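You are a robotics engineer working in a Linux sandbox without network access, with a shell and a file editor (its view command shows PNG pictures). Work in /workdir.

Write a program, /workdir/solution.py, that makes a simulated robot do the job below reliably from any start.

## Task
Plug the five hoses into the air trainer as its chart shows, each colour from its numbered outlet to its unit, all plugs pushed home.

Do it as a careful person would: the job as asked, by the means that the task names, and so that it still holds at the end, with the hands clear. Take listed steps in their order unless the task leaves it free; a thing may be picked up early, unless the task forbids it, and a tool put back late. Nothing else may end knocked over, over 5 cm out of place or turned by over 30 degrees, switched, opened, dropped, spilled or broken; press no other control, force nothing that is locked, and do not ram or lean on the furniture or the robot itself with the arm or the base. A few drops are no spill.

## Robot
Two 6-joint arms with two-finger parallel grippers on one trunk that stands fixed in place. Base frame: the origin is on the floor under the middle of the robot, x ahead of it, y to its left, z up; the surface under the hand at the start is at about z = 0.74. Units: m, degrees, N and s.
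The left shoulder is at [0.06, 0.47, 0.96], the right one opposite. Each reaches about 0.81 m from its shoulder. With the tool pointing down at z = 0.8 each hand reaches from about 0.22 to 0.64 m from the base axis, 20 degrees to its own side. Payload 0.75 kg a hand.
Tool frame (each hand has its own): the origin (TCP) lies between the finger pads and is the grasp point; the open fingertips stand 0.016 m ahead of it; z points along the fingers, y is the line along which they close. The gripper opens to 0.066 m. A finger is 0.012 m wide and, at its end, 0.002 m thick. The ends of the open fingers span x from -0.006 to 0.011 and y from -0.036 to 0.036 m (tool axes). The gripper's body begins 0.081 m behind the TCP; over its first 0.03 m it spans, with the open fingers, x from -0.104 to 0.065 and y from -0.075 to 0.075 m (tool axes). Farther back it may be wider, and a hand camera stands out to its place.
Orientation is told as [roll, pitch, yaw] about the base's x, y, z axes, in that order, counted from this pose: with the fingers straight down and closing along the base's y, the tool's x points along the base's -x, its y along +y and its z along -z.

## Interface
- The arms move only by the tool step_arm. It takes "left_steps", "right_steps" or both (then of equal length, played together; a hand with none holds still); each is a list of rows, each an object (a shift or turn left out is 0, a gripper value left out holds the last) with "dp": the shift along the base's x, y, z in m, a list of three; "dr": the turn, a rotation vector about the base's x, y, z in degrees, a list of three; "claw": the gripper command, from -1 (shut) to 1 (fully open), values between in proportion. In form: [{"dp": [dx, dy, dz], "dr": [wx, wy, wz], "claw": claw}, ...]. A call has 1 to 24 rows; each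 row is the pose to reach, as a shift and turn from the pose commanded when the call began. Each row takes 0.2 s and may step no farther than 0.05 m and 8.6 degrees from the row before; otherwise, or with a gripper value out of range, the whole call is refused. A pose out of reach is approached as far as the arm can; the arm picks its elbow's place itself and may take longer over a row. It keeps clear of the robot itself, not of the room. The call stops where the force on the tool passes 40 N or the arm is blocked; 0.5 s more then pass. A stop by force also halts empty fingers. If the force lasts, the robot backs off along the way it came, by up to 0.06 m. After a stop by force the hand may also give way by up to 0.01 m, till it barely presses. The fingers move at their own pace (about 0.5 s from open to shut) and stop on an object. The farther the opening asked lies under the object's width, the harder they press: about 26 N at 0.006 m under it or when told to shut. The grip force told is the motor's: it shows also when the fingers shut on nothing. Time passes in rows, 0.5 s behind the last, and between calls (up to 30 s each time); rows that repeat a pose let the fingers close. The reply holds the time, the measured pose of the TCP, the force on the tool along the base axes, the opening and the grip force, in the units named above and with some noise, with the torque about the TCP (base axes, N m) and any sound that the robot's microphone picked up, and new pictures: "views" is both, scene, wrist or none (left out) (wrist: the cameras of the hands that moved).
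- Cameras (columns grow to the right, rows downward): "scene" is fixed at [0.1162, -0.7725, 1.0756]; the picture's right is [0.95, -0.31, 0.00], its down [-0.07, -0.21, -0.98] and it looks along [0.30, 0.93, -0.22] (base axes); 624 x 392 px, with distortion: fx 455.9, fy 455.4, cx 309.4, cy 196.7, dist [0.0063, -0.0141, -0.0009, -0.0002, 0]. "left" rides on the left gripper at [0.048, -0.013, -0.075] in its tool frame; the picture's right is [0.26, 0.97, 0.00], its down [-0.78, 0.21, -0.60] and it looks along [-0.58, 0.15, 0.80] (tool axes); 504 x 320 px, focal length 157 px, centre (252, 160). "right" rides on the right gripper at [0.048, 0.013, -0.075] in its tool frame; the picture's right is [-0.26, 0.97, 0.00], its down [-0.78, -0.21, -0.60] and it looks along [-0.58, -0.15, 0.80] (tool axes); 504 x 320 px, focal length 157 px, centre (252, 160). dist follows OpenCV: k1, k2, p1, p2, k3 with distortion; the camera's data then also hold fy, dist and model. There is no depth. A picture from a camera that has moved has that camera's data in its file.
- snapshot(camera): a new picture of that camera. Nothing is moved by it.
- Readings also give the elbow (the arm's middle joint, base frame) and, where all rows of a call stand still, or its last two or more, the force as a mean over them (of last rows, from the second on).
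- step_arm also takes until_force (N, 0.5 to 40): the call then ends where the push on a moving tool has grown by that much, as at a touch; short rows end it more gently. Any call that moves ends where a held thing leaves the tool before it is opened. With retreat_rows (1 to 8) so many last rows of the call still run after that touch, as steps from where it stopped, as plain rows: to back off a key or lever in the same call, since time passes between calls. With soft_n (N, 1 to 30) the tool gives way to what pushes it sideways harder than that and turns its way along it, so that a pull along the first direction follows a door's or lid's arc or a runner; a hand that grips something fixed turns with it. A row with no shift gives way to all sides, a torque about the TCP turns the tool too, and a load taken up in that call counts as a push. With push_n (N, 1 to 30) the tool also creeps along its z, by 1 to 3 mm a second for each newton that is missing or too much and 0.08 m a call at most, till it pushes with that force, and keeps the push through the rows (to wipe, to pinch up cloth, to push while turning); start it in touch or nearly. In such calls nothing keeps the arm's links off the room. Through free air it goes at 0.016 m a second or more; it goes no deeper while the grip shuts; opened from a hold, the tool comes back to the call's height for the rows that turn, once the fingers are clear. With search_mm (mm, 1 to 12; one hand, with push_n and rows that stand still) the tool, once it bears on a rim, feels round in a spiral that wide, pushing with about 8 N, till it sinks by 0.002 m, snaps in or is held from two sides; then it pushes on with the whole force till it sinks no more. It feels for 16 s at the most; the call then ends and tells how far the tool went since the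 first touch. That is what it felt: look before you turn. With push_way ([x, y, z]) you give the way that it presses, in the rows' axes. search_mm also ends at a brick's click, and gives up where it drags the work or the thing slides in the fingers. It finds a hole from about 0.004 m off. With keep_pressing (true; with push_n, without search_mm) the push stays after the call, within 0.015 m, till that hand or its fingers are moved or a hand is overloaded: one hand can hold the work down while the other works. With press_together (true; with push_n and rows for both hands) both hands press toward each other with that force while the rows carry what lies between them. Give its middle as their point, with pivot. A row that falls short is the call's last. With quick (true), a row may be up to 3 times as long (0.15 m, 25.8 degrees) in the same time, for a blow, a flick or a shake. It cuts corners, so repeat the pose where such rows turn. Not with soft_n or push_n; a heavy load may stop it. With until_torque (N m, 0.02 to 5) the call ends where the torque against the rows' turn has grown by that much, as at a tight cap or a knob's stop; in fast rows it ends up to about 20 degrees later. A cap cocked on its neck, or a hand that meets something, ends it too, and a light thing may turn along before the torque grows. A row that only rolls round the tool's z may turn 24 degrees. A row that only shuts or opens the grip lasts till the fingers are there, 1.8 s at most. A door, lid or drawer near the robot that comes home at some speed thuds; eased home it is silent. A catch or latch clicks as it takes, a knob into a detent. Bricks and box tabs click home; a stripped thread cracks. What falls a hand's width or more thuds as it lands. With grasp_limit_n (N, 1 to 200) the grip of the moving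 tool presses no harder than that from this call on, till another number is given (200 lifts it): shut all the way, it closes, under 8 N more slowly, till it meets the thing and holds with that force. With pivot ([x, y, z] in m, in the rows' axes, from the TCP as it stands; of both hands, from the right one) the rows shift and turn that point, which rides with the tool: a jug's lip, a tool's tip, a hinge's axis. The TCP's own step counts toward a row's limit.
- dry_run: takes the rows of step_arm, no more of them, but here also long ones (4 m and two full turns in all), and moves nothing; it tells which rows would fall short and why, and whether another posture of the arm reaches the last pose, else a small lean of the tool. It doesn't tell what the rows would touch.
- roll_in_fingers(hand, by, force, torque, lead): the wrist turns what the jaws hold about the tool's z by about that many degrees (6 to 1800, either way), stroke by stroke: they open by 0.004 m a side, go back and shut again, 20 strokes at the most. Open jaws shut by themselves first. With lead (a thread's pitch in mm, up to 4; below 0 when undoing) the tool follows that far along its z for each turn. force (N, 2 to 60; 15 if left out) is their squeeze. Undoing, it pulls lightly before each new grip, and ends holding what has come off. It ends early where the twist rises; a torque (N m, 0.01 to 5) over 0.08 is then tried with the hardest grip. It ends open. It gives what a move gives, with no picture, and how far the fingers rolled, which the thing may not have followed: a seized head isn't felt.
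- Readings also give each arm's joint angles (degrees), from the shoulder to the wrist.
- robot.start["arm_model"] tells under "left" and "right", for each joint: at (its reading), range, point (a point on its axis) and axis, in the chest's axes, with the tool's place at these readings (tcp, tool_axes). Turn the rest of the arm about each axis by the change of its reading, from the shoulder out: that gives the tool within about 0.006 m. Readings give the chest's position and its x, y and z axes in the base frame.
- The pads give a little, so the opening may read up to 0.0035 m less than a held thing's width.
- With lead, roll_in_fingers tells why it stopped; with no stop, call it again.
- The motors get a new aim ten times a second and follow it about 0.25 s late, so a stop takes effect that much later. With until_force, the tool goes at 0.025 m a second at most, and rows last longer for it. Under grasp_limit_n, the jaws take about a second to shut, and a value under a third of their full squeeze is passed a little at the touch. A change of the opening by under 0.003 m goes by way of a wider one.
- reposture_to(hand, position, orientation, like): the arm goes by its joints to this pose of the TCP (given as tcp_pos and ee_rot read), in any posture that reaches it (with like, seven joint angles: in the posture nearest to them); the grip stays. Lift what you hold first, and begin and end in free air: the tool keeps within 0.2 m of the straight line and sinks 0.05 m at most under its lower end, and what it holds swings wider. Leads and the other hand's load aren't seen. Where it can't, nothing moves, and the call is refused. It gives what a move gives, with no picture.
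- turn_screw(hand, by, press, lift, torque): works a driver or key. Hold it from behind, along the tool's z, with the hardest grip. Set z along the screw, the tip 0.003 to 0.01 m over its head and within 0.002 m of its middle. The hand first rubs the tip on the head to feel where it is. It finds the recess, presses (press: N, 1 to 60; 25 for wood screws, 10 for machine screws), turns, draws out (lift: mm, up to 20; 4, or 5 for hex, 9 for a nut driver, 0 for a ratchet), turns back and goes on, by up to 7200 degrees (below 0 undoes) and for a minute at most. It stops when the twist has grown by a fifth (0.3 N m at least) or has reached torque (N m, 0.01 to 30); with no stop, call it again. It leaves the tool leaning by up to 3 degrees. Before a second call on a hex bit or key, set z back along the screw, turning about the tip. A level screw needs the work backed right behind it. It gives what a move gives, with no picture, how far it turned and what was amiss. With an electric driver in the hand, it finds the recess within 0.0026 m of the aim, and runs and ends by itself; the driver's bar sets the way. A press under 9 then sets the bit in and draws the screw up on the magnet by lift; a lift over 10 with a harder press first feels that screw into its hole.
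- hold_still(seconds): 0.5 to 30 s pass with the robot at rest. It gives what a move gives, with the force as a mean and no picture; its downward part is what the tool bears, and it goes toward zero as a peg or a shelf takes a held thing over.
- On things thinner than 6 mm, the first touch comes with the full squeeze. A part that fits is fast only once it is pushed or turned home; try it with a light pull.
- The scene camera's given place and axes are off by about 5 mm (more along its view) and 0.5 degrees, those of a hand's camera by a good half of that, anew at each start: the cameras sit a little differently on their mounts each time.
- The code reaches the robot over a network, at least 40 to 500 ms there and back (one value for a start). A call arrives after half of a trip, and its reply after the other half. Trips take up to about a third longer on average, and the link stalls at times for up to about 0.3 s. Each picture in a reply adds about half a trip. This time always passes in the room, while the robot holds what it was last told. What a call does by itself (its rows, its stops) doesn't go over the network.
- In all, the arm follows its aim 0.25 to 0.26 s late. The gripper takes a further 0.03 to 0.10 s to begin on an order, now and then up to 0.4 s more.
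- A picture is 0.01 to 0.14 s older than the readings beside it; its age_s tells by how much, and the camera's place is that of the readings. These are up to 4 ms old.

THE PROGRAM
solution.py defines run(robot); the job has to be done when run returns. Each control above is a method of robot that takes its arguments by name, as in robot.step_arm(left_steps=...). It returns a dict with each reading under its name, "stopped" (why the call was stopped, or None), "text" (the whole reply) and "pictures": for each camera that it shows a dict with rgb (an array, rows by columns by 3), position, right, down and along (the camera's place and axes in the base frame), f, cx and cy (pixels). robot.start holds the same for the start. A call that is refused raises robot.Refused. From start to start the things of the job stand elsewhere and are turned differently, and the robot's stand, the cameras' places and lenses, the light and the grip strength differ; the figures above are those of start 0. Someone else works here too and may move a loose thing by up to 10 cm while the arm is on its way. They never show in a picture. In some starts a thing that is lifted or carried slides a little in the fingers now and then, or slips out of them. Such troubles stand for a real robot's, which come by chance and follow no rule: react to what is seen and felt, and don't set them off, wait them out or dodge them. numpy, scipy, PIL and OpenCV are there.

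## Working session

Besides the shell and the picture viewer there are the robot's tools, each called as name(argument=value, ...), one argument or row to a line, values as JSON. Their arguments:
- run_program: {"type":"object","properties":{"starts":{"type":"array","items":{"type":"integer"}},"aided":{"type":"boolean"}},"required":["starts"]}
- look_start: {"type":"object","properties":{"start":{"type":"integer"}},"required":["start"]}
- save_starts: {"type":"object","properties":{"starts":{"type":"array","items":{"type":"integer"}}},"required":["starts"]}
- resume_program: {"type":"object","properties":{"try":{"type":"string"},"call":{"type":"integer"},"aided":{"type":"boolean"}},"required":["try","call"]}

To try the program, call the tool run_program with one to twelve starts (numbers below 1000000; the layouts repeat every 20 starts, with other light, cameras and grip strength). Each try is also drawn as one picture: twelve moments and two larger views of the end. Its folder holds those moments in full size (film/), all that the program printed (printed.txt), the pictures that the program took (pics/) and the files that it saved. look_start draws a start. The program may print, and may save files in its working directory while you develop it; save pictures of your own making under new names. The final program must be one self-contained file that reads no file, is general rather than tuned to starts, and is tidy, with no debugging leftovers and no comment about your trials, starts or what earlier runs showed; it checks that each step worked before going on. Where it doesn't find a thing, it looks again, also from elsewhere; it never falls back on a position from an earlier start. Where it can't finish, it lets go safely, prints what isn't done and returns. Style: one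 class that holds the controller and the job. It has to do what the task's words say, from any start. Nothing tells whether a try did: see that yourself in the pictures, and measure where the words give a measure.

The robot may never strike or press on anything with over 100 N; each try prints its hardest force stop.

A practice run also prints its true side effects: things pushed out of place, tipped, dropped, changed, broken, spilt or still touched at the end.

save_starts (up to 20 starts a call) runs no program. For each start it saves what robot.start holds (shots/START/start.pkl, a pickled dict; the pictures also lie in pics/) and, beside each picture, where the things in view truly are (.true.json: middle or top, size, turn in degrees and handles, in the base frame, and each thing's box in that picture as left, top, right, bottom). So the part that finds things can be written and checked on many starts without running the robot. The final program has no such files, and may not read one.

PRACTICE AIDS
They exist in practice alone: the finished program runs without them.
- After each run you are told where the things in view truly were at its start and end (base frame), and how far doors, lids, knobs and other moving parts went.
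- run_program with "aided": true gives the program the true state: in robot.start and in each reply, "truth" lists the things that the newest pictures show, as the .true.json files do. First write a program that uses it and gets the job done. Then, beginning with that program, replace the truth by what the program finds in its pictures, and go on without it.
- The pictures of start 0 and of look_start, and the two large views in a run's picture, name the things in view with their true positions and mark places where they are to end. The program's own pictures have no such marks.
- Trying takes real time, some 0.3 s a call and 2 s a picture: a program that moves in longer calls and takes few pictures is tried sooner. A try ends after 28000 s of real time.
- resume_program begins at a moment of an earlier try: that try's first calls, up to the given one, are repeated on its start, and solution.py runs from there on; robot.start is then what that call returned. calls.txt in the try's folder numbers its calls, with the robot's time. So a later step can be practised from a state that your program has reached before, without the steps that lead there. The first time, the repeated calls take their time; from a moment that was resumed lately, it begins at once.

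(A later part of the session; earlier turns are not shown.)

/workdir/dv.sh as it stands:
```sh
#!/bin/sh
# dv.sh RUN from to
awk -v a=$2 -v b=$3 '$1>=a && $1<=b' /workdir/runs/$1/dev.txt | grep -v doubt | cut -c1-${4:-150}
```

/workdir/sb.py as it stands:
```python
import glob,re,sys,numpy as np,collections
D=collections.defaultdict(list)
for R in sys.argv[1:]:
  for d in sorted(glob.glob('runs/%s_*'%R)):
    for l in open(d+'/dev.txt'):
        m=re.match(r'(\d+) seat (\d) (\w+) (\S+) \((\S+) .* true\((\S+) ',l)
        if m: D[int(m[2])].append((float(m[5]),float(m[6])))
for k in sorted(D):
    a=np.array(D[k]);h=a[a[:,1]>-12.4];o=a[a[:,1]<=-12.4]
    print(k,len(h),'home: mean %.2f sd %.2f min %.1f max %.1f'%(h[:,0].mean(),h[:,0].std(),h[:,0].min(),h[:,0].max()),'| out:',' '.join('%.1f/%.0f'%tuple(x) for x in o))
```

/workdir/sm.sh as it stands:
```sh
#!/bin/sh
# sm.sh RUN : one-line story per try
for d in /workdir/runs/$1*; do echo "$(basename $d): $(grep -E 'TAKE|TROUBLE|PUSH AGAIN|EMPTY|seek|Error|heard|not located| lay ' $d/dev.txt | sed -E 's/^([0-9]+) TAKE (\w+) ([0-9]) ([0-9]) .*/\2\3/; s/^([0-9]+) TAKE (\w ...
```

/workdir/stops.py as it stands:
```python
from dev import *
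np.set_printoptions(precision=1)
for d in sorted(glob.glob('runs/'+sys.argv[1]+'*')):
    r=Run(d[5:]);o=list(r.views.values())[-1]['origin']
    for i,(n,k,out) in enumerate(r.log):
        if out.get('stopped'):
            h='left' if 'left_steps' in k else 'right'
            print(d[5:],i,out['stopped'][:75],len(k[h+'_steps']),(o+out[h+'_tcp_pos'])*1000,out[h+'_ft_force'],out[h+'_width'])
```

run_program(
  starts=[107,111,112,115,116,119,100,123,110,113],
  aided=true,
)

```text
start 107: the program ran to its end; ended at 1332 s after 722 calls; force stops 0; side effects: none; picture: runs/027_start107/film.png
truly, at the start (base frame, m): green trainer hose middle [0.285, 0.094, 0.744]; green hose plug middle [0.397, 0.102, 0.747], turned -121.0 degrees; green hose plug middle [0.369, 0.056, 0.747], turned -121.0 degrees; yellow trainer hose middle [0.26, -0.161, 0.744]; yellow hose plug middle [0.367, -0.127, 0.747], turned -108.0 degrees; yellow hose plug middle [0.351, -0.178, 0.747], turned -107.0 degrees; red trainer hose middle [0.334, 0.181, 0.744]; red hose plug middle [0.439, 0.224, 0.747], turned -103.0 degrees; red hose plug middle [0.427, 0.171, 0.747], turned -103.0 degrees; blue trainer hose middle [0.329, -0.058, 0.744]; blue hose plug middle [0.439, -0.031, 0.747], turned -111.0 degrees; blue hose plug middle [0.419, -0.081, 0.747], turned -111.0 degrees; black trainer hose middle [0.339, -0.328, 0.744]; black hose plug middle [0.434, -0.267, 0.747], turned -93.0 degrees; black hose plug middle [0.431, -0.321, 0.747], turned -93.0 degrees; caddy end piece middle [0.435, 0.363, 0.83], turned -90.0 degrees
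truly, at the end (base frame, m): green trainer hose middle [0.407, 0.073, 0.788]; green hose plug middle [0.49, 0.2, 0.788], turned -89.0 degrees; green hose plug middle [0.49, -0.03, 0.788], turned -92.0 degrees; yellow trainer hose middle [0.397, -0.174, 0.775]; yellow hose plug middle [0.49, -0.067, 0.788], turned -90.0 degrees; yellow hose plug middle [0.49, -0.254, 0.788], turned -92.0 degrees; red trainer hose middle [0.403, 0.002, 0.785]; red hose plug middle [0.49, 0.124, 0.788], turned -89.0 degrees; red hose plug middle [0.49, -0.102, 0.788], turned -92.0 degrees; blue trainer hose middle [0.397, -0.057, 0.777]; blue hose plug middle [0.49, 0.049, 0.788], turned -88.0 degrees; blue hose plug middle [0.49, -0.138, 0.788], turned -92.0 degrees; black trainer hose middle [0.395, -0.271, 0.772]; black hose plug middle [0.49, -0.175, 0.788], turned -89.0 degrees; black hose plug middle [0.49, -0.335, 0.788], turned -91.0 degrees; caddy end piece middle [0.435, 0.363, 0.83], turned -90.0 degrees
All ten plugs are home.
plugged 10 troubles 0 real 1538 cpu 132 mem 459

start 111: the program ran to its end; ended at 2357 s after 1142 calls; force stops 0; side effects: none; picture: runs/027_start111/film.png
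truly, at the start (base frame, m): green trainer hose middle [0.336, 0.104, 0.75]; green hose plug middle [0.446, 0.126, 0.748], turned 132.0 degrees; green hose plug middle [0.418, 0.092, 0.747], turned 96.0 degrees; yellow trainer hose middle [0.301, -0.102, 0.744]; yellow hose plug middle [0.405, -0.056, 0.747], turned -102.0 degrees; yellow hose plug middle [0.394, -0.109, 0.747], turned -102.0 degrees; red trainer hose middle [0.298, 0.219, 0.744]; red hose plug middle [0.385, 0.291, 0.747], turned -85.0 degrees; red hose plug middle [0.385, 0.244, 0.747], turned -80.0 degrees; blue trainer hose middle [0.258, 0.025, 0.744]; blue hose plug middle [0.364, 0.065, 0.747], turned -104.0 degrees; blue hose plug middle [0.351, 0.013, 0.747], turned -104.0 degrees; black trainer hose middle [0.376, -0.304, 0.744]; black hose plug middle [0.428, -0.204, 0.747], turned -63.0 degrees; black hose plug middle [0.453, -0.252, 0.747], turned -63.0 degrees; caddy end piece middle [0.435, 0.413, 0.83], turned -90.0 degrees
truly, at the end (base frame, m): green trainer hose middle [0.443, 0.161, 0.787]; green hose plug middle [0.49, 0.019, 0.788], turned 89.0 degrees; green hose plug middle [0.49, 0.25, 0.787], turned 91.0 degrees; yellow trainer hose middle [0.397, -0.123, 0.773]; yellow hose plug middle [0.49, -0.017, 0.788], turned -90.0 degrees; yellow hose plug middle [0.49, -0.204, 0.788], turned -92.0 degrees; red trainer hose middle [0.403, 0.052, 0.79]; red hose plug middle [0.49, 0.175, 0.788], turned -88.0 degrees; red hose plug middle [0.49, -0.052, 0.788], turned -92.0 degrees; blue trainer hose middle [0.399, -0.009, 0.773]; blue hose plug middle [0.49, 0.1, 0.788], turned -90.0 degrees; blue hose plug middle [0.49, -0.088, 0.788], turned -92.0 degrees; black trainer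 hose middle [0.395, -0.221, 0.771]; black hose plug middle [0.49, -0.125, 0.788], turned -89.0 degrees; black hose plug middle [0.49, -0.285, 0.788], turned -91.0 degrees; caddy end piece middle [0.435, 0.413, 0.83], turned -90.0 degrees
All ten plugs are home.
plugged 10 troubles 5 real 2661 cpu 247 mem 458

start 112: the program ran to its end; ended at 1208 s after 675 calls; force stops 0; side effects: none; picture: runs/027_start112/film.png
truly, at the start (base frame, m): green trainer hose middle [0.3, 0.153, 0.744]; green hose plug middle [0.384, 0.228, 0.747], turned -83.0 degrees; green hose plug middle [0.39, 0.175, 0.747], turned -83.0 degrees; yellow trainer hose middle [0.265, -0.058, 0.744]; yellow hose plug middle [0.365, -0.005, 0.747], turned -97.0 degrees; yellow hose plug middle [0.358, -0.058, 0.747], turned -97.0 degrees; red trainer hose middle [0.323, 0.275, 0.744]; red hose plug middle [0.423, 0.329, 0.747], turned -97.0 degrees; red hose plug middle [0.416, 0.275, 0.747], turned -97.0 degrees; blue trainer hose middle [0.323, 0.049, 0.744]; blue hose plug middle [0.421, 0.106, 0.747], turned -95.0 degrees; blue hose plug middle [0.416, 0.052, 0.747], turned -95.0 degrees; black trainer hose middle [0.35, -0.258, 0.744]; black hose plug middle [0.418, -0.167, 0.747], turned -72.0 degrees; black hose plug middle [0.434, -0.219, 0.747], turned -72.0 degrees; caddy end piece middle [0.435, 0.463, 0.83], turned -90.0 degrees
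truly, at the end (base frame, m): green trainer hose middle [0.404, 0.177, 0.782]; green hose plug middle [0.49, 0.3, 0.788], turned -89.0 degrees; green hose plug middle [0.49, 0.07, 0.788], turned -92.0 degrees; yellow trainer hose middle [0.397, -0.074, 0.776]; yellow hose plug middle [0.49, 0.033, 0.788], turned -89.0 degrees; yellow hose plug middle [0.49, -0.155, 0.788], turned -91.0 degrees; red trainer hose middle [0.403, 0.102, 0.787]; red hose plug middle [0.49, 0.225, 0.788], turned -89.0 degrees; red hose plug middle [0.49, -0.002, 0.788], turned -92.0 degrees; blue trainer hose middle [0.397, 0.044, 0.778]; blue hose plug middle [0.49, 0.15, 0.788], turned -89.0 degrees; blue hose plug middle [0.49, -0.038, 0.788], turned -92.0 degrees; black trainer hose middle [0.395, -0.172, 0.772]; black hose plug middle [0.49, -0.076, 0.788], turned -88.0 degrees; black hose plug middle [0.49, -0.235, 0.788], turned -91.0 degrees; caddy end piece middle [0.435, 0.463, 0.83], turned -90.0 degrees
All ten plugs are home.
plugged 10 troubles 0 real 1428 cpu 127 mem 459

start 115: the program ran to its end; ended at 1094 s after 609 calls; force stops 0; side effects: none; picture: runs/027_start115/film.png
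truly, at the start (base frame, m): green trainer hose middle [0.283, 0.193, 0.744]; green hose plug middle [0.367, 0.267, 0.747], turned -84.0 degrees; green hose plug middle [0.373, 0.214, 0.747], turned -84.0 degrees; yellow trainer hose middle [0.263, 0.021, 0.744]; yellow hose plug middle [0.373, 0.048, 0.747], turned -112.0 degrees; yellow hose plug middle [0.353, -0.002, 0.747], turned -112.0 degrees; red trainer hose middle [0.298, 0.312, 0.744]; red hose plug middle [0.386, 0.383, 0.747], turned -87.0 degrees; red hose plug middle [0.389, 0.329, 0.747], turned -87.0 degrees; blue trainer hose middle [0.325, 0.1, 0.747]; blue hose plug middle [0.411, 0.168, 0.748], turned -71.0 degrees; blue hose plug middle [0.428, 0.117, 0.747], turned -71.0 degrees; black trainer hose middle [0.332, -0.238, 0.744]; black hose plug middle [0.386, -0.139, 0.747], turned -64.0 degrees; black hose plug middle [0.41, -0.187, 0.747], turned -64.0 degrees; caddy end piece middle [0.435, 0.513, 0.83], turned -90.0 degrees
truly, at the end (base frame, m): green trainer hose middle [0.404, 0.228, 0.78]; green hose plug middle [0.49, 0.35, 0.788], turned -89.0 degrees; green hose plug middle [0.49, 0.12, 0.788], turned -92.0 degrees; yellow trainer hose middle [0.397, -0.024, 0.776]; yellow hose plug middle [0.49, 0.083, 0.788], turned -89.0 degrees; yellow hose plug middle [0.49, -0.104, 0.788], turned -92.0 degrees; red trainer hose middle [0.403, 0.153, 0.785]; red hose plug middle [0.49, 0.275, 0.788], turned -90.0 degrees; red hose plug middle [0.49, 0.048, 0.788], turned -92.0 degrees; blue trainer hose middle [0.394, 0.102, 0.777]; blue hose plug middle [0.49, 0.2, 0.788], turned -89.0 degrees; blue hose plug middle [0.49, 0.012, 0.788], turned -92.0 degrees; black trainer hose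 middle [0.396, -0.12, 0.77]; black hose plug middle [0.49, -0.025, 0.788], turned -90.0 degrees; black hose plug middle [0.49, -0.184, 0.788], turned -92.0 degrees; caddy end piece middle [0.435, 0.513, 0.83], turned -90.0 degrees
All ten plugs are home.
plugged 10 troubles 0 real 1332 cpu 118 mem 459

start 116: the program ran to its end; ended at 1292 s after 659 calls; force stops 0; side effects: none; picture: runs/027_start116/film.png
truly, at the start (base frame, m): green trainer hose middle [0.404, 0.161, 0.744]; green hose plug middle [0.502, 0.217, 0.747], turned -95.0 degrees; green hose plug middle [0.497, 0.163, 0.747], turned -95.0 degrees; yellow trainer hose middle [0.331, -0.047, 0.744]; yellow hose plug middle [0.438, -0.011, 0.747], turned -107.0 degrees; yellow hose plug middle [0.423, -0.063, 0.747], turned -107.0 degrees; red trainer hose middle [0.37, 0.247, 0.744]; red hose plug middle [0.412, 0.352, 0.747], turned -58.0 degrees; red hose plug middle [0.441, 0.306, 0.747], turned -57.0 degrees; blue trainer hose middle [0.36, 0.048, 0.744]; blue hose plug middle [0.45, 0.116, 0.747], turned -88.0 degrees; blue hose plug middle [0.452, 0.062, 0.747], turned -88.0 degrees; black trainer hose middle [0.371, -0.154, 0.744]; black hose plug middle [0.484, -0.155, 0.747], turned -125.0 degrees; black hose plug middle [0.452, -0.199, 0.747], turned -125.0 degrees; caddy end piece middle [0.485, 0.463, 0.83], turned -90.0 degrees
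truly, at the end (base frame, m): green trainer hose middle [0.454, 0.177, 0.782]; green hose plug middle [0.54, 0.299, 0.788], turned -88.0 degrees; green hose plug middle [0.54, 0.07, 0.788], turned -93.0 degrees; yellow trainer hose middle [0.447, -0.074, 0.775]; yellow hose plug middle [0.54, 0.033, 0.788], turned -89.0 degrees; yellow hose plug middle [0.54, -0.154, 0.788], turned -92.0 degrees; red trainer hose middle [0.453, 0.103, 0.787]; red hose plug middle [0.54, 0.225, 0.788], turned -89.0 degrees; red hose plug middle [0.54, -0.002, 0.788], turned -92.0 degrees; blue trainer hose middle [0.447, 0.043, 0.78]; blue hose plug middle [0.54, 0.15, 0.788], turned -89.0 degrees; blue hose plug middle [0.54, -0.038, 0.788], turned -92.0 degrees; black trainer hose middle [0.446, -0.172, 0.77]; black hose plug middle [0.54, -0.076, 0.788], turned -88.0 degrees; black hose plug middle [0.54, -0.235, 0.788], turned -91.0 degrees; caddy end piece middle [0.485, 0.463, 0.83], turned -90.0 degrees
All ten plugs are home.
plugged 10 troubles 0 real 1416 cpu 131 mem 459

start 119: the program ran to its end; ended at 1197 s after 657 calls; force stops 0; side effects: none; picture: runs/027_start119/film.png
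truly, at the start (base frame, m): green trainer hose middle [0.386, 0.234, 0.746]; green hose plug middle [0.487, 0.194, 0.747], turned -147.0 degrees; green hose plug middle [0.463, 0.191, 0.747], turned -129.0 degrees; yellow trainer hose middle [0.34, -0.05, 0.744]; yellow hose plug middle [0.437, 0.013, 0.747], turned -91.0 degrees; yellow hose plug middle [0.431, -0.042, 0.747], turned -93.0 degrees; red trainer hose middle [0.3, 0.198, 0.744]; red hose plug middle [0.354, 0.302, 0.747], turned -62.0 degrees; red hose plug middle [0.387, 0.239, 0.747], turned -70.0 degrees; blue trainer hose middle [0.35, 0.037, 0.744]; blue hose plug middle [0.443, 0.101, 0.747], turned -90.0 degrees; blue hose plug middle [0.443, 0.047, 0.747], turned -92.0 degrees; black trainer hose middle [0.389, -0.265, 0.744]; black hose plug middle [0.442, -0.165, 0.747], turned -63.0 degrees; black hose plug middle [0.466, -0.214, 0.747], turned -63.0 degrees; caddy end piece middle [0.485, 0.463, 0.83], turned -90.0 degrees
truly, at the end (base frame, m): green trainer hose middle [0.454, 0.178, 0.784]; green hose plug middle [0.54, 0.3, 0.788], turned -89.0 degrees; green hose plug middle [0.54, 0.07, 0.788], turned -92.0 degrees; yellow trainer hose middle [0.447, -0.074, 0.774]; yellow hose plug middle [0.54, 0.033, 0.788], turned -89.0 degrees; yellow hose plug middle [0.54, -0.154, 0.788], turned -91.0 degrees; red trainer hose middle [0.453, 0.102, 0.79]; red hose plug middle [0.54, 0.225, 0.788], turned -89.0 degrees; red hose plug middle [0.54, -0.002, 0.788], turned -91.0 degrees; blue trainer hose middle [0.447, 0.044, 0.782]; blue hose plug middle [0.54, 0.15, 0.788], turned -89.0 degrees; blue hose plug middle [0.54, -0.038, 0.788], turned -92.0 degrees; black trainer hose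 middle [0.447, -0.17, 0.766]; black hose plug middle [0.54, -0.075, 0.788], turned -90.0 degrees; black hose plug middle [0.54, -0.234, 0.788], turned -91.0 degrees; caddy end piece middle [0.485, 0.463, 0.83], turned -90.0 degrees
All ten plugs are home.
plugged 10 troubles 0 real 1384 cpu 123 mem 459

start 100: the program ran to its end; ended at 1360 s after 728 calls; force stops 0; side effects: none; picture: runs/027_start100/film.png
truly, at the start (base frame, m): green trainer hose middle [0.365, 0.045, 0.744]; green hose plug middle [0.411, 0.148, 0.747], turned -59.0 degrees; green hose plug middle [0.438, 0.102, 0.747], turned -59.0 degrees; yellow trainer hose middle [0.297, -0.129, 0.744]; yellow hose plug middle [0.373, -0.046, 0.747], turned -78.0 degrees; yellow hose plug middle [0.385, -0.098, 0.747], turned -78.0 degrees; red trainer hose middle [0.33, 0.221, 0.744]; red hose plug middle [0.398, 0.311, 0.747], turned -72.0 degrees; red hose plug middle [0.414, 0.26, 0.747], turned -72.0 degrees; blue trainer hose middle [0.347, -0.023, 0.746]; blue hose plug middle [0.444, 0.02, 0.747], turned -77.0 degrees; blue hose plug middle [0.456, -0.034, 0.747], turned -78.0 degrees; black trainer hose middle [0.343, -0.271, 0.744]; black hose plug middle [0.444, -0.22, 0.747], turned -98.0 degrees; black hose plug middle [0.436, -0.273, 0.747], turned -98.0 degrees; caddy end piece middle [0.435, 0.413, 0.83], turned -90.0 degrees
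truly, at the end (base frame, m): green trainer hose middle [0.405, 0.127, 0.781]; green hose plug middle [0.49, 0.25, 0.788], turned -89.0 degrees; green hose plug middle [0.49, 0.019, 0.788], turned -91.0 degrees; yellow trainer hose middle [0.396, -0.124, 0.778]; yellow hose plug middle [0.49, -0.017, 0.788], turned -89.0 degrees; yellow hose plug middle [0.49, -0.204, 0.788], turned -92.0 degrees; red trainer hose middle [0.403, 0.053, 0.788]; red hose plug middle [0.49, 0.175, 0.788], turned -90.0 degrees; red hose plug middle [0.49, -0.053, 0.788], turned -91.0 degrees; blue trainer hose middle [0.397, 0.011, 0.773]; blue hose plug middle [0.49, 0.1, 0.788], turned -89.0 degrees; blue hose plug middle [0.49, -0.089, 0.788], turned -91.0 degrees; black trainer hose middle [0.395, -0.221, 0.773]; black hose plug middle [0.49, -0.125, 0.788], turned -89.0 degrees; black hose plug middle [0.49, -0.285, 0.788], turned -91.0 degrees; caddy end piece middle [0.435, 0.413, 0.83], turned -90.0 degrees
All ten plugs are home.
plugged 10 troubles 0 real 1537 cpu 146 mem 459

start 123: the program ran to its end; ended at 1304 s after 679 calls; force stops 0; side effects: none; picture: runs/027_start123/film.png
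truly, at the start (base frame, m): green trainer hose middle [0.361, 0.018, 0.749]; green hose plug middle [0.428, 0.105, 0.747], turned -59.0 degrees; green hose plug middle [0.456, 0.059, 0.747], turned -59.0 degrees; yellow trainer hose middle [0.342, -0.205, 0.744]; yellow hose plug middle [0.424, -0.126, 0.747], turned -82.0 degrees; yellow hose plug middle [0.432, -0.18, 0.747], turned -81.0 degrees; red trainer hose middle [0.311, 0.164, 0.744]; red hose plug middle [0.41, 0.219, 0.747], turned -96.0 degrees; red hose plug middle [0.404, 0.165, 0.747], turned -96.0 degrees; blue trainer hose middle [0.317, -0.03, 0.744]; blue hose plug middle [0.427, -0.008, 0.747], turned -114.0 degrees; blue hose plug middle [0.406, -0.057, 0.747], turned -114.0 degrees; black trainer hose middle [0.363, -0.362, 0.744]; black hose plug middle [0.432, -0.272, 0.747], turned -73.0 degrees; black hose plug middle [0.448, -0.324, 0.747], turned -73.0 degrees; caddy end piece middle [0.485, 0.363, 0.83], turned -90.0 degrees
truly, at the end (base frame, m): green trainer hose middle [0.451, 0.082, 0.778]; green hose plug middle [0.54, 0.2, 0.788], turned -89.0 degrees; green hose plug middle [0.54, -0.031, 0.788], turned -91.0 degrees; yellow trainer hose middle [0.447, -0.174, 0.775]; yellow hose plug middle [0.54, -0.067, 0.788], turned -89.0 degrees; yellow hose plug middle [0.54, -0.255, 0.788], turned -91.0 degrees; red trainer hose middle [0.453, 0.002, 0.783]; red hose plug middle [0.54, 0.125, 0.788], turned -89.0 degrees; red hose plug middle [0.54, -0.102, 0.788], turned -92.0 degrees; blue trainer hose middle [0.447, -0.057, 0.777]; blue hose plug middle [0.54, 0.049, 0.788], turned -88.0 degrees; blue hose plug middle [0.54, -0.138, 0.788], turned -92.0 degrees; black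 trainer hose middle [0.447, -0.269, 0.768]; black hose plug middle [0.54, -0.175, 0.788], turned -90.0 degrees; black hose plug middle [0.54, -0.335, 0.788], turned -91.0 degrees; caddy end piece middle [0.485, 0.363, 0.83], turned -90.0 degrees
All ten plugs are home.
plugged 10 troubles 0 real 1460 cpu 133 mem 458

start 110: the program ran to its end; ended at 1230 s after 619 calls; force stops 0; side effects: none; picture: runs/027_start110/film.png
truly, at the start (base frame, m): green trainer hose middle [0.366, 0.281, 0.744]; green hose plug middle [0.462, 0.343, 0.747], turned -90.0 degrees; green hose plug middle [0.458, 0.289, 0.747], turned -92.0 degrees; yellow trainer hose middle [0.272, -0.001, 0.746]; yellow hose plug middle [0.382, 0.02, 0.748], turned 136.0 degrees; yellow hose plug middle [0.351, 0.041, 0.747], turned 126.0 degrees; red trainer hose middle [0.261, 0.269, 0.744]; red hose plug middle [0.335, 0.352, 0.747], turned -75.0 degrees; red hose plug middle [0.324, 0.33, 0.747], turned -57.0 degrees; blue trainer hose middle [0.302, 0.067, 0.747]; blue hose plug middle [0.339, 0.174, 0.748], turned -52.0 degrees; blue hose plug middle [0.367, 0.132, 0.748], turned -52.0 degrees; black trainer hose middle [0.326, -0.088, 0.744]; black hose plug middle [0.432, -0.05, 0.747], turned -106.0 degrees; black hose plug middle [0.417, -0.102, 0.747], turned -106.0 degrees; caddy end piece middle [0.435, 0.563, 0.83], turned -90.0 degrees
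truly, at the end (base frame, m): green trainer hose middle [0.404, 0.277, 0.781]; green hose plug middle [0.49, 0.4, 0.788], turned -89.0 degrees; green hose plug middle [0.49, 0.17, 0.788], turned -92.0 degrees; yellow trainer hose middle [0.399, 0.052, 0.773]; yellow hose plug middle [0.49, -0.055, 0.788], turned 90.0 degrees; yellow hose plug middle [0.49, 0.132, 0.788], turned 92.0 degrees; red trainer hose middle [0.403, 0.203, 0.783]; red hose plug middle [0.49, 0.325, 0.788], turned -89.0 degrees; red hose plug middle [0.49, 0.098, 0.788], turned -92.0 degrees; blue trainer hose middle [0.398, 0.146, 0.771]; blue hose plug middle [0.49, 0.25, 0.788], turned -89.0 degrees; blue hose plug middle [0.49, 0.062, 0.788], turned -92.0 degrees; black trainer hose middle [0.396, -0.072, 0.772]; black hose plug middle [0.49, 0.025, 0.788], turned -89.0 degrees; black hose plug middle [0.49, -0.135, 0.788], turned -91.0 degrees; caddy end piece middle [0.435, 0.563, 0.83], turned -90.0 degrees
All ten plugs are home.
plugged 10 troubles 0 real 1416 cpu 121 mem 459

start 113: the program ran to its end; ended at 1312 s after 715 calls; force stops 0; side effects: none; picture: runs/027_start113/film.png
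truly, at the start (base frame, m): green trainer hose middle [0.343, 0.104, 0.744]; green hose plug middle [0.417, 0.189, 0.747], turned -77.0 degrees; green hose plug middle [0.43, 0.137, 0.747], turned -77.0 degrees; yellow trainer hose middle [0.347, -0.116, 0.747]; yellow hose plug middle [0.385, -0.006, 0.748], turned -54.0 degrees; yellow hose plug middle [0.431, -0.069, 0.748], turned -67.0 degrees; red trainer hose middle [0.365, 0.267, 0.744]; red hose plug middle [0.436, 0.355, 0.747], turned -75.0 degrees; red hose plug middle [0.451, 0.303, 0.747], turned -75.0 degrees; blue trainer hose middle [0.348, -0.003, 0.746]; blue hose plug middle [0.421, 0.086, 0.747], turned -73.0 degrees; blue hose plug middle [0.434, 0.03, 0.748], turned -75.0 degrees; black trainer hose middle [0.293, -0.225, 0.745]; black hose plug middle [0.399, -0.197, 0.748], turned -111.0 degrees; black hose plug middle [0.385, -0.235, 0.747], turned -104.0 degrees; caddy end piece middle [0.435, 0.463, 0.83], turned -90.0 degrees
truly, at the end (base frame, m): green trainer hose middle [0.409, 0.176, 0.769]; green hose plug middle [0.49, 0.299, 0.788], turned -89.0 degrees; green hose plug middle [0.49, 0.07, 0.788], turned -92.0 degrees; yellow trainer hose middle [0.397, -0.073, 0.775]; yellow hose plug middle [0.489, 0.032, 0.788], turned -88.0 degrees; yellow hose plug middle [0.49, -0.154, 0.788], turned -92.0 degrees; red trainer hose middle [0.403, 0.102, 0.782]; red hose plug middle [0.49, 0.224, 0.787], turned -89.0 degrees; red hose plug middle [0.49, -0.002, 0.788], turned -92.0 degrees; blue trainer hose middle [0.399, 0.043, 0.768]; blue hose plug middle [0.49, 0.15, 0.788], turned -89.0 degrees; blue hose plug middle [0.49, -0.038, 0.788], turned -92.0 degrees; black trainer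 hose middle [0.396, -0.17, 0.769]; black hose plug middle [0.49, -0.075, 0.788], turned -90.0 degrees; black hose plug middle [0.49, -0.235, 0.788], turned -91.0 degrees; caddy end piece middle [0.435, 0.463, 0.83], turned -90.0 degrees
All ten plugs are home.
plugged 10 troubles 0 real 1549 cpu 133 mem 459
```

```bash
cd /workdir; sh sm.sh 027; python stops.py 027; python sb.py 027; grep " seat 4" runs/027_start113/dev.txt
```

```text
027_start100: black9;black7;blue2;blue6;yellow8;yellow4;green0;green3;red5;553:red1-tug;596 seek red [-0.14  0.1   0.  ];596:red1-tug;red1;636 not located;lay;red1;
027_start107: black9;black7;146 PUSH AGAIN 7 0.0130;yellow8;yellow4;blue6;blue2;red5;red1;green3;625:green0-tug;green0;664 not located;
027_start110: black9;black7;blue6;blue2;yellow4;yellow8;green3;green0;red5;red1;
027_start111: black9;68 TROUBLE the right hand was stopped: stopped in row 1 (right hand): the held thing left the tool; the commanded pose is now the measured one;black9;103 TROUBLE the fingers stand 0.0000 m apart and have no proper hold;black7;black9;yellow8;yellow4;blue6;blue2;lay;blue2;lay;529 seat 2 blue EMPTY 0.01;blue2;560 TROUBLE something lies under the fingertips;blue2;595 TROUBLE the fingers stand 0.0165 m apart and have no proper hold;618:blue2-tug;654:blue2-tug;blue2;696 not located;green3;754 not located;green0;816 TROUBLE something lies under the fingertips;839:green0-tug;874:green0-tug;green0;912 not located;red5;969 not located;red1;1063 PUSH AGAIN 0 0.0129;1086 PUSH AGAIN 2 0.0121;1107 PUSH AGAIN 3 0.0127;
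027_start112: black9;black7;yellow8;yellow4;blue6;blue2;green3;green0;lay;green0;red5;red1;
027_start113: blue6;blue2;172 seek yellow [-0.12 -0.01  0.  ];yellow8;yellow4;black7;293 not located;black9;green3;green0;492 PUSH AGAIN 0 0.0126;red5;lay;red5;red1;673 PUSH AGAIN 0 0.0128;
027_start115: black9;black7;yellow8;yellow4;blue6;blue2;green3;green0;red5;red1;
027_start116: black9;black7;yellow8;yellow4;blue6;blue2;green3;lay;green3;green0;red5;red1;
027_start119: black9;black7;yellow8;yellow4;blue6;329 PUSH AGAIN 6 0.0123;blue2;green3;green0;red5;575 not located;red1;
027_start123: black9;black7;yellow8;yellow4;blue6;blue2;green3;green0;516:red5-None;lay;red5;red1;
027_start107 449 stopped in row 5 (left hand): the arm was blocked; the commanded pose is no 5 [-20.4   7.6  57.4] [1.8, -1.5, -2.5] 0.0133
027_start111 68 stopped in row 1 (right hand): the held thing left the tool; the commanded  9 [ -91.9 -209.3   44.3] [0.0, 0.2, 1.3] 0.0
027_start111 722 stopped in row 4 (right hand): the arm was blocked; the commanded pose is n 4 [-20.7 143.2  58.4] [1.5, 1.4, -0.3] 0.0134
027_start112 311 stopped in row 4 (left hand): the arm was blocked; the commanded pose is no 4 [-24.4 -40.1  59.1] [0.6, -2.0, 2.0] 0.0135
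027_start113 260 stopped in row 5 (right hand): the arm was blocked; the commanded pose is n 5 [-12.4  27.   54. ] [0.4, -1.5, -1.1] 0.0137
027_start116 308 stopped in row 4 (left hand): the arm was blocked; the commanded pose is no 4 [-24.  -37.6  62.9] [-1.3, 1.6, 2.1] 0.0135
0 23 home: mean -12.43 sd 0.43 min -13.3 max -11.1 | out: 
1 20 home: mean -11.78 sd 0.34 min -12.4 max -11.3 | out: 
2 20 home: mean -12.43 sd 0.22 min -12.9 max -12.0 | out: -13.9/-13
3 20 home: mean -12.21 sd 0.23 min -12.7 max -11.9 | out: -13.3/-13
4 18 home: mean -11.63 sd 0.30 min -12.2 max -11.1 | out: -12.2/-13 -12.2/-13
5 20 home: mean -11.24 sd 0.41 min -12.1 max -10.4 | out: 
6 21 home: mean -12.55 sd 0.38 min -13.6 max -11.6 | out: 
7 21 home: mean -12.54 sd 0.20 min -12.9 max -12.2 | out: 
8 20 home: mean -11.91 sd 0.29 min -12.6 max -11.5 | out: 
9 20 home: mean -12.27 sd 0.17 min -12.6 max -11.9 | out: 
269 seat 4 yellow 0.74 (-12.2 35.1 48.1 h2 p0) true(-13.0 34.9 48.0 h3 p0)
702 seat 4 yellow 0.74 (-12.2 35.4 48.1 h2 p0) true(-13.0 34.9 48.0 h2 p0)
```

```bash
cd /workdir && sh dv.sh 027_start113 225 270 150 | grep -v -E "  at |drawback [0-9]"; cat > ns.py <<'E'
import glob,re,sys
for R in sys.argv[1:]:
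  for d in sorted(glob.glob('runs/%s_*'%R)):
    last=None
    for l in open(d+'/dev.txt'):
        if re.match(r'\d+\s+(re)?push ',l): last=l
        elif ' seat ' in l and last:
            if 'True' not in last and 'EMPTY' not in l and 'repush' not in last: print(d[5:],last[:75].strip(),'|',l.strip()[:90])
            last=None
E
python ns.py 025 026 027
```

```text
230 survey {6: 'blue', 2: 'blue', 8: 'yellow'} 7
230   yellow 4 (-108.2 -29.9 9.1 h49 p-6) score 0.59 drawback -16.0 snag 0
230     take right t26 s4 cost 0.8 total -14.4
230     unplug right t33 sNone cost 22.3 total 7.1
230 TAKE yellow 4 4 right
233 again (-107.1 -27.8 7.6 h47 p-1) 0.74
233 refined (-108.5 -29.8 7.5 h47 p-3) true(-109.4 -30.5 8.1 h45 p-4)
233   grip 26 0.03 4 cost 0.8 [-112.04  -33.61   19.54]
238   closed 0.0137
245 hold 0.0136 (-37.3 37.7 49.4 h0 p-0) (-36.9 37.7 49.2 h1 p-1) true(-38.0 37.0 50.0 h0 p-2)
250   aimed (24, 0) [-2.17  0.1  -0.37] [-2.8 -4.8  0. ]
251     push 1 [ 1.72 35.12 48.22] [-3.81 -4.57  1.29] 0.0136 False 
252     push 3 [ 2.97 36.49 48.07] [-4.69 -3.02  0.43] 0.0136 False 
253     push 5 [ 4.55 36.77 47.8 ] [-6.22 -2.46 -0.04] 0.0136 False 
254     push 7 [ 8.05 36.78 48.03] [-7.17 -0.49 -0.1 ] 0.0136 False 
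255     push 9 [ 9.89 37.14 47.78] [-10.94  -4.27   1.88] 0.0136 False 
256     push 11 [10.41 37.41 47.68] [-13.69  -5.07   0.08] 0.0136 False 
257     push 13 [10.53 37.59 47.51] [-13.72  -1.11  -3.39] 0.0136 False 
258     push 15 [10.75 37.57 47.5 ] [-9.81  6.08 -5.76] 0.0137 False 
259     push 17 [11.67 37.32 48.32] [-11.56   4.58  -6.09] 0.0137 False 
260     push 19 [14.4  35.49 48.36] [-14.87   2.47  -2.92] 0.0137 True stopped in row 5 (right hand): the arm was blocked; the commanded pose is now t
269 seat 4 yellow 0.74 (-12.2 35.1 48.1 h2 p0) true(-13.0 34.9 48.0 h3 p0)
025_start82 436     push 21 [13.69 72.25 48.3 ] [-18.42  -0.04  -3.15] 0.0136 False sto | 442 seat 3 green 0.54 (-14.1 72.5 48.0 h0 p0) true(-14.0 72.0 48.0 h179 p0)
025_start97 459     push 11 [   9.   -151.4    47.47] [-20.33   2.19   1.89] 0.0135 Fal | 465 seat 8 yellow 0.65 (-21.3 -150.7 47.9 h-3 p0) true(-21.0 -150.9 47.0 h-2 p2)
026_start103 758     push 9 [  8.94 227.36  46.22] [-20.14  -2.27   5.61] 0.0138 False s | 764 seat 1 red 0.78 (-16.9 226.7 47.9 h4 p0) true(-17.0 226.9 48.0 h4 p0)
```

```bash
cd /workdir && sh dv.sh 027_start111 410 730 140 | grep -v -E "  at |drawback [0-9]|unplug|survey|again|draw " | head -90
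```

```text
410   blue 2 (-145.9 74.2 9.3 h56 p-3) score 0.80 drawback -16.0 snag 0
410     take left t33 s2 cost 1.4 total -14.2
410 TAKE blue 2 2 left
414 refined (-145.6 72.8 6.7 h56 p-0) true(-146.1 73.3 8.0 h56 p0)
414   grip 26 0.03 2 cost 1.5 [-149.82   69.11   19.35]
420   closed 0.0136
427 hold 0.0136 (-38.0 152.5 47.0 h0 p48) (-37.8 152.4 47.0 h-2 p35) true(-37.6 152.1 47.9 h-7 p33)
428 lay (-120.0 189.7 11.5 h52 p-0)
453   blue 2 (-118.2 128.1 11.3 h52 p-15) score 0.70 drawback -16.0 snag 0
453     take left t26 s2 cost 11.1 total -4.3
453     tug right at [-150.12   63.38   25.03] by [-88.39 -88.39  57.  ] cost 9.1 total -4.3
453 TAKE blue 2 2 left
457 refined (-119.5 126.8 11.1 h58 p-12) true(-120.0 127.3 10.4 h53 p-8)
457   grip 26 0.03 2 cost 11.7 [-121.74  123.26   21.53]
468   closed 0.0134
475 hold 0.0134 (-37.3 153.4 48.7 h-0 p-0) (-38.2 153.7 48.5 h-1 p-2) true(-34.0 154.0 53.1 h0 p7)
482   aimed (0, 0) [-4.36 -1.06 -0.36] [-6.  -0.4 -4.3]
483     push 1 [ -3.81 150.88  47.39] [-12.35   4.01   2.58] 0.0134 False 
484     push 3 [ -3.74 150.61  47.13] [-15.44   4.4    2.13] 0.0134 False 
485     push 5 [ -3.65 150.25  46.88] [-16.74   4.93   2.48] 0.0134 False 
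486     push 7 [ -3.85 149.95  46.88] [-18.55   3.87   1.6 ] 0.0134 False 
487     push 9 [ -3.68 149.72  46.41] [-20.48   5.04   0.85] 0.0134 False 
488     push 11 [ -3.41 149.7   46.56] [-17.8   -0.87  -3.69] 0.0134 False 
490 face 0.0134 (-25.2 149.4 47.0 h0 p-0) (-25.4 149.7 46.3 h3 p-8) true(-26.0 149.9 52.3 h1 p11)
496   aimed (0, 0) [-1.51 -0.17 -0.33] [-1.9  3.3  0.9]
497     push 1 [  1.94 152.88  48.68] [-3.42  2.54  1.38] 0.0134 False 
498     push 3 [  1.73 152.31  47.99] [-7.8   3.2   1.74] 0.0134 False 
499     push 5 [  2.06 151.83  47.37] [-9.88  2.83  2.  ] 0.0134 False 
500     push 7 [  2.19 151.47  46.97] [-11.04   2.44   0.06] 0.0134 False 
501     push 9 [  2.19 151.34  47.06] [-11.91   1.51  -0.88] 0.0134 False 
502     push 11 [  2.41 151.35  47.33] [-12.21  -1.84  -2.64] 0.0136 False 
504 face 0.0136 (-25.2 151.4 47.6 h0 p-0) (-25.3 151.5 47.0 h1 p-3) true(-25.0 151.0 54.1 h-4 p22)
509   aimed (0, 0) [-2.1  -0.29 -0.6 ] [-2.   2.2  1.4]
510     push 1 [  1.45 153.36  46.95] [-0.81 -1.37 -2.96] 0.0136 False 
511     push 3 [  1.44 151.81  47.79] [-6.89  1.92 -0.41] 0.0136 False 
512     push 5 [  1.65 151.49  47.69] [-9.08  2.42  1.56] 0.0136 False 
513     push 7 [  1.75 151.33  47.5 ] [-10.42   2.14   1.31] 0.0136 False 
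514     push 9 [  1.83 151.27  47.43] [-10.57   0.55   1.03] 0.0136 False 
515     push 11 [  2.23 151.39  47.13] [-13.3    1.59   0.4 ] 0.0136 False 
517 face 0.0136 (-25.2 152.5 45.9 h-0 p-0) (-25.2 152.5 45.9 h-0 p-0) true(-24.0 152.0 53.0 h-6 p27)
520 lay (-140.0 153.3 11.5 h52 p-0)
529 seat 2 blue EMPTY 0.01
549   blue 2 (-136.8 116.4 10.2 h54 p-8) score 0.80 drawback -16.0 snag 0
549     take left t33 s2 cost 12.0 total -3.6
549     tug right at [-161.86   33.28   17.55] by [-88.39 -88.39 -57.  ] cost 11.2 total -1.4
549 TAKE blue 2 2 left
553 refined (-137.5 115.5 7.9 h55 p-6) true(-138.1 116.4 8.2 h56 p-5)
553   grip 33 0.03 2 cost 12.0 [-141.11  110.29   19.35]
560 TROUBLE something lies under the fingertips
583   blue 2 (-128.4 124.5 10.3 h54 p-6) score 0.77 drawback -16.0 snag 0
583     take left t33 s2 cost 12.6 total -2.9
583     tug right at [-156.79   56.67   21.6 ] by [-88.39 -88.39 -57.  ] cost 11.3 total -0.3
583 TAKE blue 2 2 left
587 refined (-129.5 123.3 9.5 h60 p-6) true(-130.0 124.3 9.2 h56 p-5)
587   grip 26 0.03 2 cost 12.8 [-130.45  121.73   19.53]
595   closed 0.0165
595 TROUBLE the fingers stand 0.0165 m apart and have no proper hold
618   blue 2 (-132.7 122.6 9.5 h59 p-9) score 0.71 drawback -16.0 snag 0
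618     take left t33 s2 cost 16.3 total 0.9
618     tug right at [-156.36   34.46   16.67] by [-69.29 -28.7   57.  ] cost 10.8 total 0.4
618 TAKE blue 2 tug right
621   grip 0 0.02 [-0.07 -0.03  0.    0.    0.    1.  ] cost 10.7 [-155.71   34.49   16.67]
627   closed 0.0044
654   blue 2 (-225.4 66.3 8.6 h88 p-6) score 0.67 drawback -16.0 snag 0
654     take right t33 s2 cost 16.2 total 0.9
654     tug right at [-196.43  -34.24   17.92] by [-28.7  -69.29  57.  ] cost 9.7 total 0.4
654 TAKE blue 2 tug right
657   grip 0 0.02 [-0.03 -0.07  0.    0.    0.    1.  ] cost 9.4 [-221.35    9.59   16.67]
666   closed 0.0053
693   blue 2 (-234.3 17.6 7.7 h93 p-1) score 0.78 drawback -16.0 snag 0
693     take right t33 s2 cost 7.3 total -8.3
693 TAKE blue 2 2 right
696 not located
696 refined (-235.0 16.9 6.9 h94 p0) true(-235.9 17.0 8.0 h95 p0)
696   grip 33 0.03 2 cost 7.3 [-231.59    7.17   18.68]
702   closed 0.0134
710 hold 0.0134 (-38.9 153.4 48.1 h-0 p-0) (-37.2 153.4 48.3 h0 p1) true(-37.0 154.0 49.0 h0 p1)
713   aimed (24, 0) [-1.81  0.08 -0.6 ] [-3.1 -6.5  0.9]
714     push 1 [  1.49 152.4   47.79] [-4.15 -6.44  0.94] 0.0134 False 
715     push 3 [  2.12 152.99  48.21] [-4.47 -2.46 -0.07] 0.0134 False 
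716     push 5 [  3.75 153.3   48.16] [-6.33 -4.21 -0.03] 0.0134 False 
717     push 7 [  7.1  152.81  49.19] [-8.03 -3.56  0.07] 0.0134 False 
718     push 9 [  9.09 152.94  49.15] [-11.68  -5.96   0.89] 0.0134 False 
719     push 11 [  9.8  153.18  49.15] [-14.44  -6.64   1.95] 0.0134 False 
720     push 13 [ 10.6  153.05  49.01] [-12.74  -1.4    0.74] 0.0134 False 
721     push 15 [ 12.45 153.09  49.55] [-12.31   1.63  -0.85] 0.0134 False 
722     push 17 [ 14.18 152.56  49.  ] [-15.65  -0.99  -0.22] 0.0134 True stopped in row 4 (right hand): the arm was blocked; the commanded 
730 seat 2 blue 0.72 (-12.5 152.0 47.9 h2 p0) true(-12.0 151.9 48.0 h3 p0)
```

```bash
cd /workdir && cat > hb.py <<'E'
import glob,re,sys,numpy as np
P=r'\((\S+) (\S+) (\S+) h(\S+) p(\S+)\)';E=[]
for R in sys.argv[1:]:
  for d in sorted(glob.glob('runs/%s_*'%R)):
    L=open(d+'/dev.txt').read().split('\n')
    for i,l in enumerate(L):
        if 'TAKE' in l: c=l.split()[2:4]
        m=re.match(r'(\d+) hold (\S+) '+P+' '+P+' true'+P,l)
        if m:
            v=np.array(m.groups()[2:],float).reshape(3,5);tip=lambda a:a[:3]+26*np.array([np.cos(np.radians(a[4])),0,np.sin(np.radians(a[4]))])
            e=tip(v[2])-tip(v[1]);E.append(e);n=0;end=''
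            for k in L[i+1:]:
                if ' face ' in k: n+=1
                if ' seat ' in k or ' lay ' in k or 'TROUBLE' in k or ' hold ' in k: end=k.split()[1];break
            if n or end!='seat': print(d[5:],m[1],*c,m[2],'guess p%.0f seen p%.0f true p%.0f'%tuple(v[:,4]),'centre',np.round(v[2,:3]-v[1,:3],1),'tip',np.round(e,1),'misses',n,end)
E=np.array(E);print(len(E),np.percentile(np.abs(E),[50,90,97],axis=0).round(1))
E
python hb.py 025 026 027
```

```text
025_start80 342 yellow 4 0.0136 guess p-0 seen p-0 true p0 centre [-1.8  0.4  1.1] tip [-1.8  0.4  1.1] misses 1 seat
025_start81 267 black 9 0.0137 guess p-0 seen p3 true p17 centre [ 6.5 -0.3  0.6] tip [ 5.4 -0.3  6.8] misses 1 lay
025_start81 497 blue 6 0.0137 guess p-0 seen p1 true p0 centre [-1.  -0.5  0.5] tip [-1.  -0.5  0. ] misses 1 seat
025_start81 803 red 1 0.0133 guess p-0 seen p-5 true p-9 centre [ 2.3 -0.4 -1. ] tip [ 2.1 -0.4 -2.8] misses 1 seat
025_start83 617 green 0 0.0134 guess p0 seen p-1 true p-1 centre [ 1.1  0.1 -0.4] tip [ 1.1  0.1 -0.4] misses 1 seat
025_start90 352 yellow 8 0.0136 guess p-0 seen p2 true p1 centre [1.1 0.  0.1] tip [ 1.1  0.  -0.4] misses 0 hold
025_start90 473 green 0 0.0136 guess p27 seen p18 true p19 centre [ 1.1 -0.4  0.2] tip [ 1.  -0.4  0.6] misses 0 lay
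026_start101 179 black 7 0.0135 guess p-0 seen p-3 true p6 centre [ 5.2  0.6 -4.4] tip [ 5.1  0.6 -0.3] misses 3 lay
026_start105 605 red 1 0.0135 guess p0 seen p1 true p1 centre [-0.2  0.5 -0.5] tip [-0.2  0.5 -0.5] misses 1 seat
026_start108 124 black 7 0.0134 guess p-0 seen p3 true p3 centre [ 1.6  0.2 -0.4] tip [ 1.6  0.2 -0.4] misses 1 seat
026_start114 70 black 9 0.0135 guess p-0 seen p1 true p1 centre [-0.5 -0.4  0.5] tip [-0.5 -0.4  0.5] misses 1 seat
026_start114 556 green 3 0.0138 guess p-0 seen p3 true p-2 centre [0.  0.4 0.2] tip [ 0.   0.4 -2.1] misses 1 seat
026_start122 600 red 5 0.0137 guess p0 seen p0 true p0 centre [ 0.4  0.1 -0.4] tip [ 0.4  0.1 -0.4] misses 1 seat
026_start134 489 green 0 0.0135 guess p74 seen p71 true p1 centre [ 2.9  0.6 -1.6] tip [ 20.4   0.6 -25.7] misses 0 lay
027_start107 494 red 1 0.0135 guess p0 seen p-2 true p-8 centre [ 1.5 -0.1  0.4] tip [ 1.3 -0.1 -2.3] misses 1 seat
027_start107 567 green 3 0.0135 guess p0 seen p-1 true p-2 centre [-0.4  0.3  0.4] tip [-0.4  0.3 -0.1] misses 1 seat
027_start111 427 blue 2 0.0136 guess p48 seen p35 true p33 centre [ 0.2 -0.3  0.9] tip [ 0.7 -0.3  0.1] misses 0 lay
027_start111 475 blue 2 0.0134 guess p-0 seen p-2 true p7 centre [4.2 0.3 4.6] tip [4.  0.3 8.7] misses 3 lay
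027_start112 475 green 0 0.0137 guess p20 seen p20 true p20 centre [ 0.5 -0.1 -0.3] tip [ 0.5 -0.1 -0.3] misses 0 lay
027_start113 470 green 0 0.0137 guess p0 seen p9 true p12 centre [ 1.8  0.2 -0.8] tip [1.6 0.2 0.5] misses 0 hold
027_start113 552 red 5 0.0134 guess p85 seen p84 true p2 centre [ 3.  -1.2 -2.5] tip [ 26.3  -1.2 -27.5] misses 0 lay
027_start119 128 black 7 0.0137 guess p-0 seen p-3 true p-1 centre [-0.5 -0.4  1. ] tip [-0.5 -0.4  1.9] misses 1 seat
314 [[0.5 0.3 0.4]
 [1.3 0.5 1.1]
 [1.9 0.7 2. ]]
```

```bash
cd /workdir && cat src/45_plugfit.py; sed -n 1,60p det2.py | cut -c1-260
```

```text
    # ------------------------------------------------------- a plug's exact pose

    def plug_outlines(self, view, camera, pose):
        """The rim points of each of a plug's cylinders in a picture."""
        angles = np.linspace(0, 2 * np.pi, 20, endpoint=False)
        return [self.project(view, self.carry(pose, np.vstack(
            [np.c_[np.full(20, x), radius * np.cos(angles), radius * np.sin(angles)] for x in ends])), camera)
            for *ends, radius in self.PLUG]

    def plug_layers(self, view, camera, pose, pixels):
        """The share of each pixel that shows each cylinder and, last, the background."""
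        outlines = self.plug_outlines(view, camera, pose)
        eye = (camera[:3, 3] - pose[:3, 3]) @ pose[:3, 0]
        layers = np.ones((len(outlines) + 1, *pixels.shape[:-1]))
        for part in np.argsort(np.maximum(self.PLUG[:, 0] - eye, eye - self.PLUG[:, 1])):
            layers[part] = layers[-1] * (0.5 - 0.5 * np.tanh(self.hull_distance(pixels, outlines[part]) / 0.8))
            layers[-1] -= layers[part]
        return layers

    def plug_evidence(self, view, camera, pose):
        """Normal equations that draw a plug's outlines onto the colour edges near them."""
        corners = np.vstack(self.plug_outlines(view, camera, pose))
        left, top = np.maximum(corners.min(0) - 6, 0).astype(int)
        right, bottom = np.minimum(corners.max(0) + 7, view.image.shape[1::-1]).astype(int)
        if right < left + 8 or bottom < top + 8 or (right - left) * (bottom - top) > 30000:
            return np.zeros((6, 6)), np.zeros(6)
        pixels = np.stack(np.meshgrid(np.arange(left, right), np.arange(top, bottom)), -1).astype(float)
        image = view.image[top:bottom, left:right]
        image = (image - 0.5 * image.mean(2, keepdims=True)) / (image.mean() + 10)
        layers, slope = self.slopes(lambda change: self.plug_layers(
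            view, camera, pose @ self.nudged(np.eye(4), change), pixels), np.zeros(6), 1e-5)
        cores = [layer[..., None] ** 4 + 1e-12 for layer in layers]
        colours = np.array([cv2.GaussianBlur(image * core, (0, 0), 1.3)
                            / cv2.GaussianBlur(core, (0, 0), 1.3)[..., None] for core in cores])
        miss = image - (colours * layers[..., None]).sum(0)
        slope = np.einsum("lyxc,lyxp->yxcp", colours, slope)
        trust = view.unhidden[top:bottom, left:right] * (layers[0] < 0.03) / (1 + (miss ** 2).sum(2) / 0.25 ** 2)
        weighted = (slope * trust[..., None, None]).reshape(-1, 6).T / 0.25 ** 2
        return weighted @ slope.reshape(-1, 6), weighted @ miss.ravel()

    def fit_plug(self, sights, expected, spread, rounds=10):
        """A plug's pose from (view, camera) pairs; the spread round the expected pose is in its own axes."""
        pose, precision = expected, np.diag(np.array(spread) ** -2.0)
        for _ in range(rounds):
            evidence = [self.plug_evidence(view, camera, pose) for view, camera in sights]
            information = sum(item[0] for item in evidence) + precision
            pull = sum(item[1] for item in evidence) + precision @ self.twist(np.eye(4), np.linalg.inv(pose) @ expected)
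            change = np.linalg.solve(information, pull)
            pose = pose @ self.nudged(np.eye(4), 1.6 * change)
            if np.abs(change * [1, 1, 1, 0, 0.02, 0.02]).max() < 2e-5:
                break
        return pose
from top import *
import time
def truths(r,I):
    P=[]
    for i in I:
        o=r.views[i]['origin']
        for t in r.log[i][2].get('truth',[]):
            c=o+t['centre']
            if 'plug' in t['name'] and all(np.linalg.norm(c-q[1])>.004 for q in P) and not (c[0]>-.014 and abs(c[2]-.048)<.003): P.append((t['name'].split()[0],c,t['yaw']+90,t['tilt']-90))
    return P
COL=dict(red=(255,120,120),green=(0,255,0),blue=(0,255,255),yellow=(255,255,255),black=(255,0,255))
def overlay(r,v,plugs,hoses,S=1.4):
    im=np.ascontiguousarray(r.draw(v.index,[p.pose for p in plugs],(0,0,504,230),S)[::-1,::-1])
    for c,h in hoses.items():
        for q in (r.s.project(v,h)+.5)*S-.5:
            if abs(q).max()<2000: cv2.circle(im,(int(q[0]*16),int(q[1]*16)),20,COL[c],-1,cv2.LINE_AA,4)
    return np.ascontiguousarray(im[::-1,::-1])

def analyse(r,I):
    s=r.s;V=[r.view(i) for i in I];s.plugged=V[0].plugged;sp=s.carve(V);plugs=[];ends={}
    for c in s.COLOURS:
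        known=[s.socket_pose(k) for k,x in s.plugged.items() if x==c]
        while len(known)<2:
            p,sc=s.spot_plug(V,c,sp[c],known);known.append(p);plugs.append(Record(colour=c,pose=p,score=sc))
        ends[c]=known
    return V,sp,plugs,ends
if __name__=='__main__':
  for n in sys.argv[1:]:
    r=Run(n);s=r.s;seen=set();D=[]
    for I in surveys(r):
        V,sp,plugs,ends=analyse(r,I);T=truths(r,I);out=[]
        for p in plugs:
            d=min([np.linalg.norm(p.pose[:3,3]+.002*p.pose[:3,0]-t[1]) for t in T if t[0]==p.colour],default=1)*1000;D.append((d,p.score))
            key=(p.colour,*(p.pose[:2,3]*40).round(),d>5)
            if (d>5 or p.score<.4) and key not in seen: seen.add(key);out.append('%s %.2f d%.0f %s'%(p.colour,p.score,d,(p.pose[:3,3]*1000).round().astype(int)))
        if out: print(n[4:],I[0],'; '.join(out))
    print(n,len(D),np.percentile(D,[10,50,90],axis=0).T.round(2).ravel())
```

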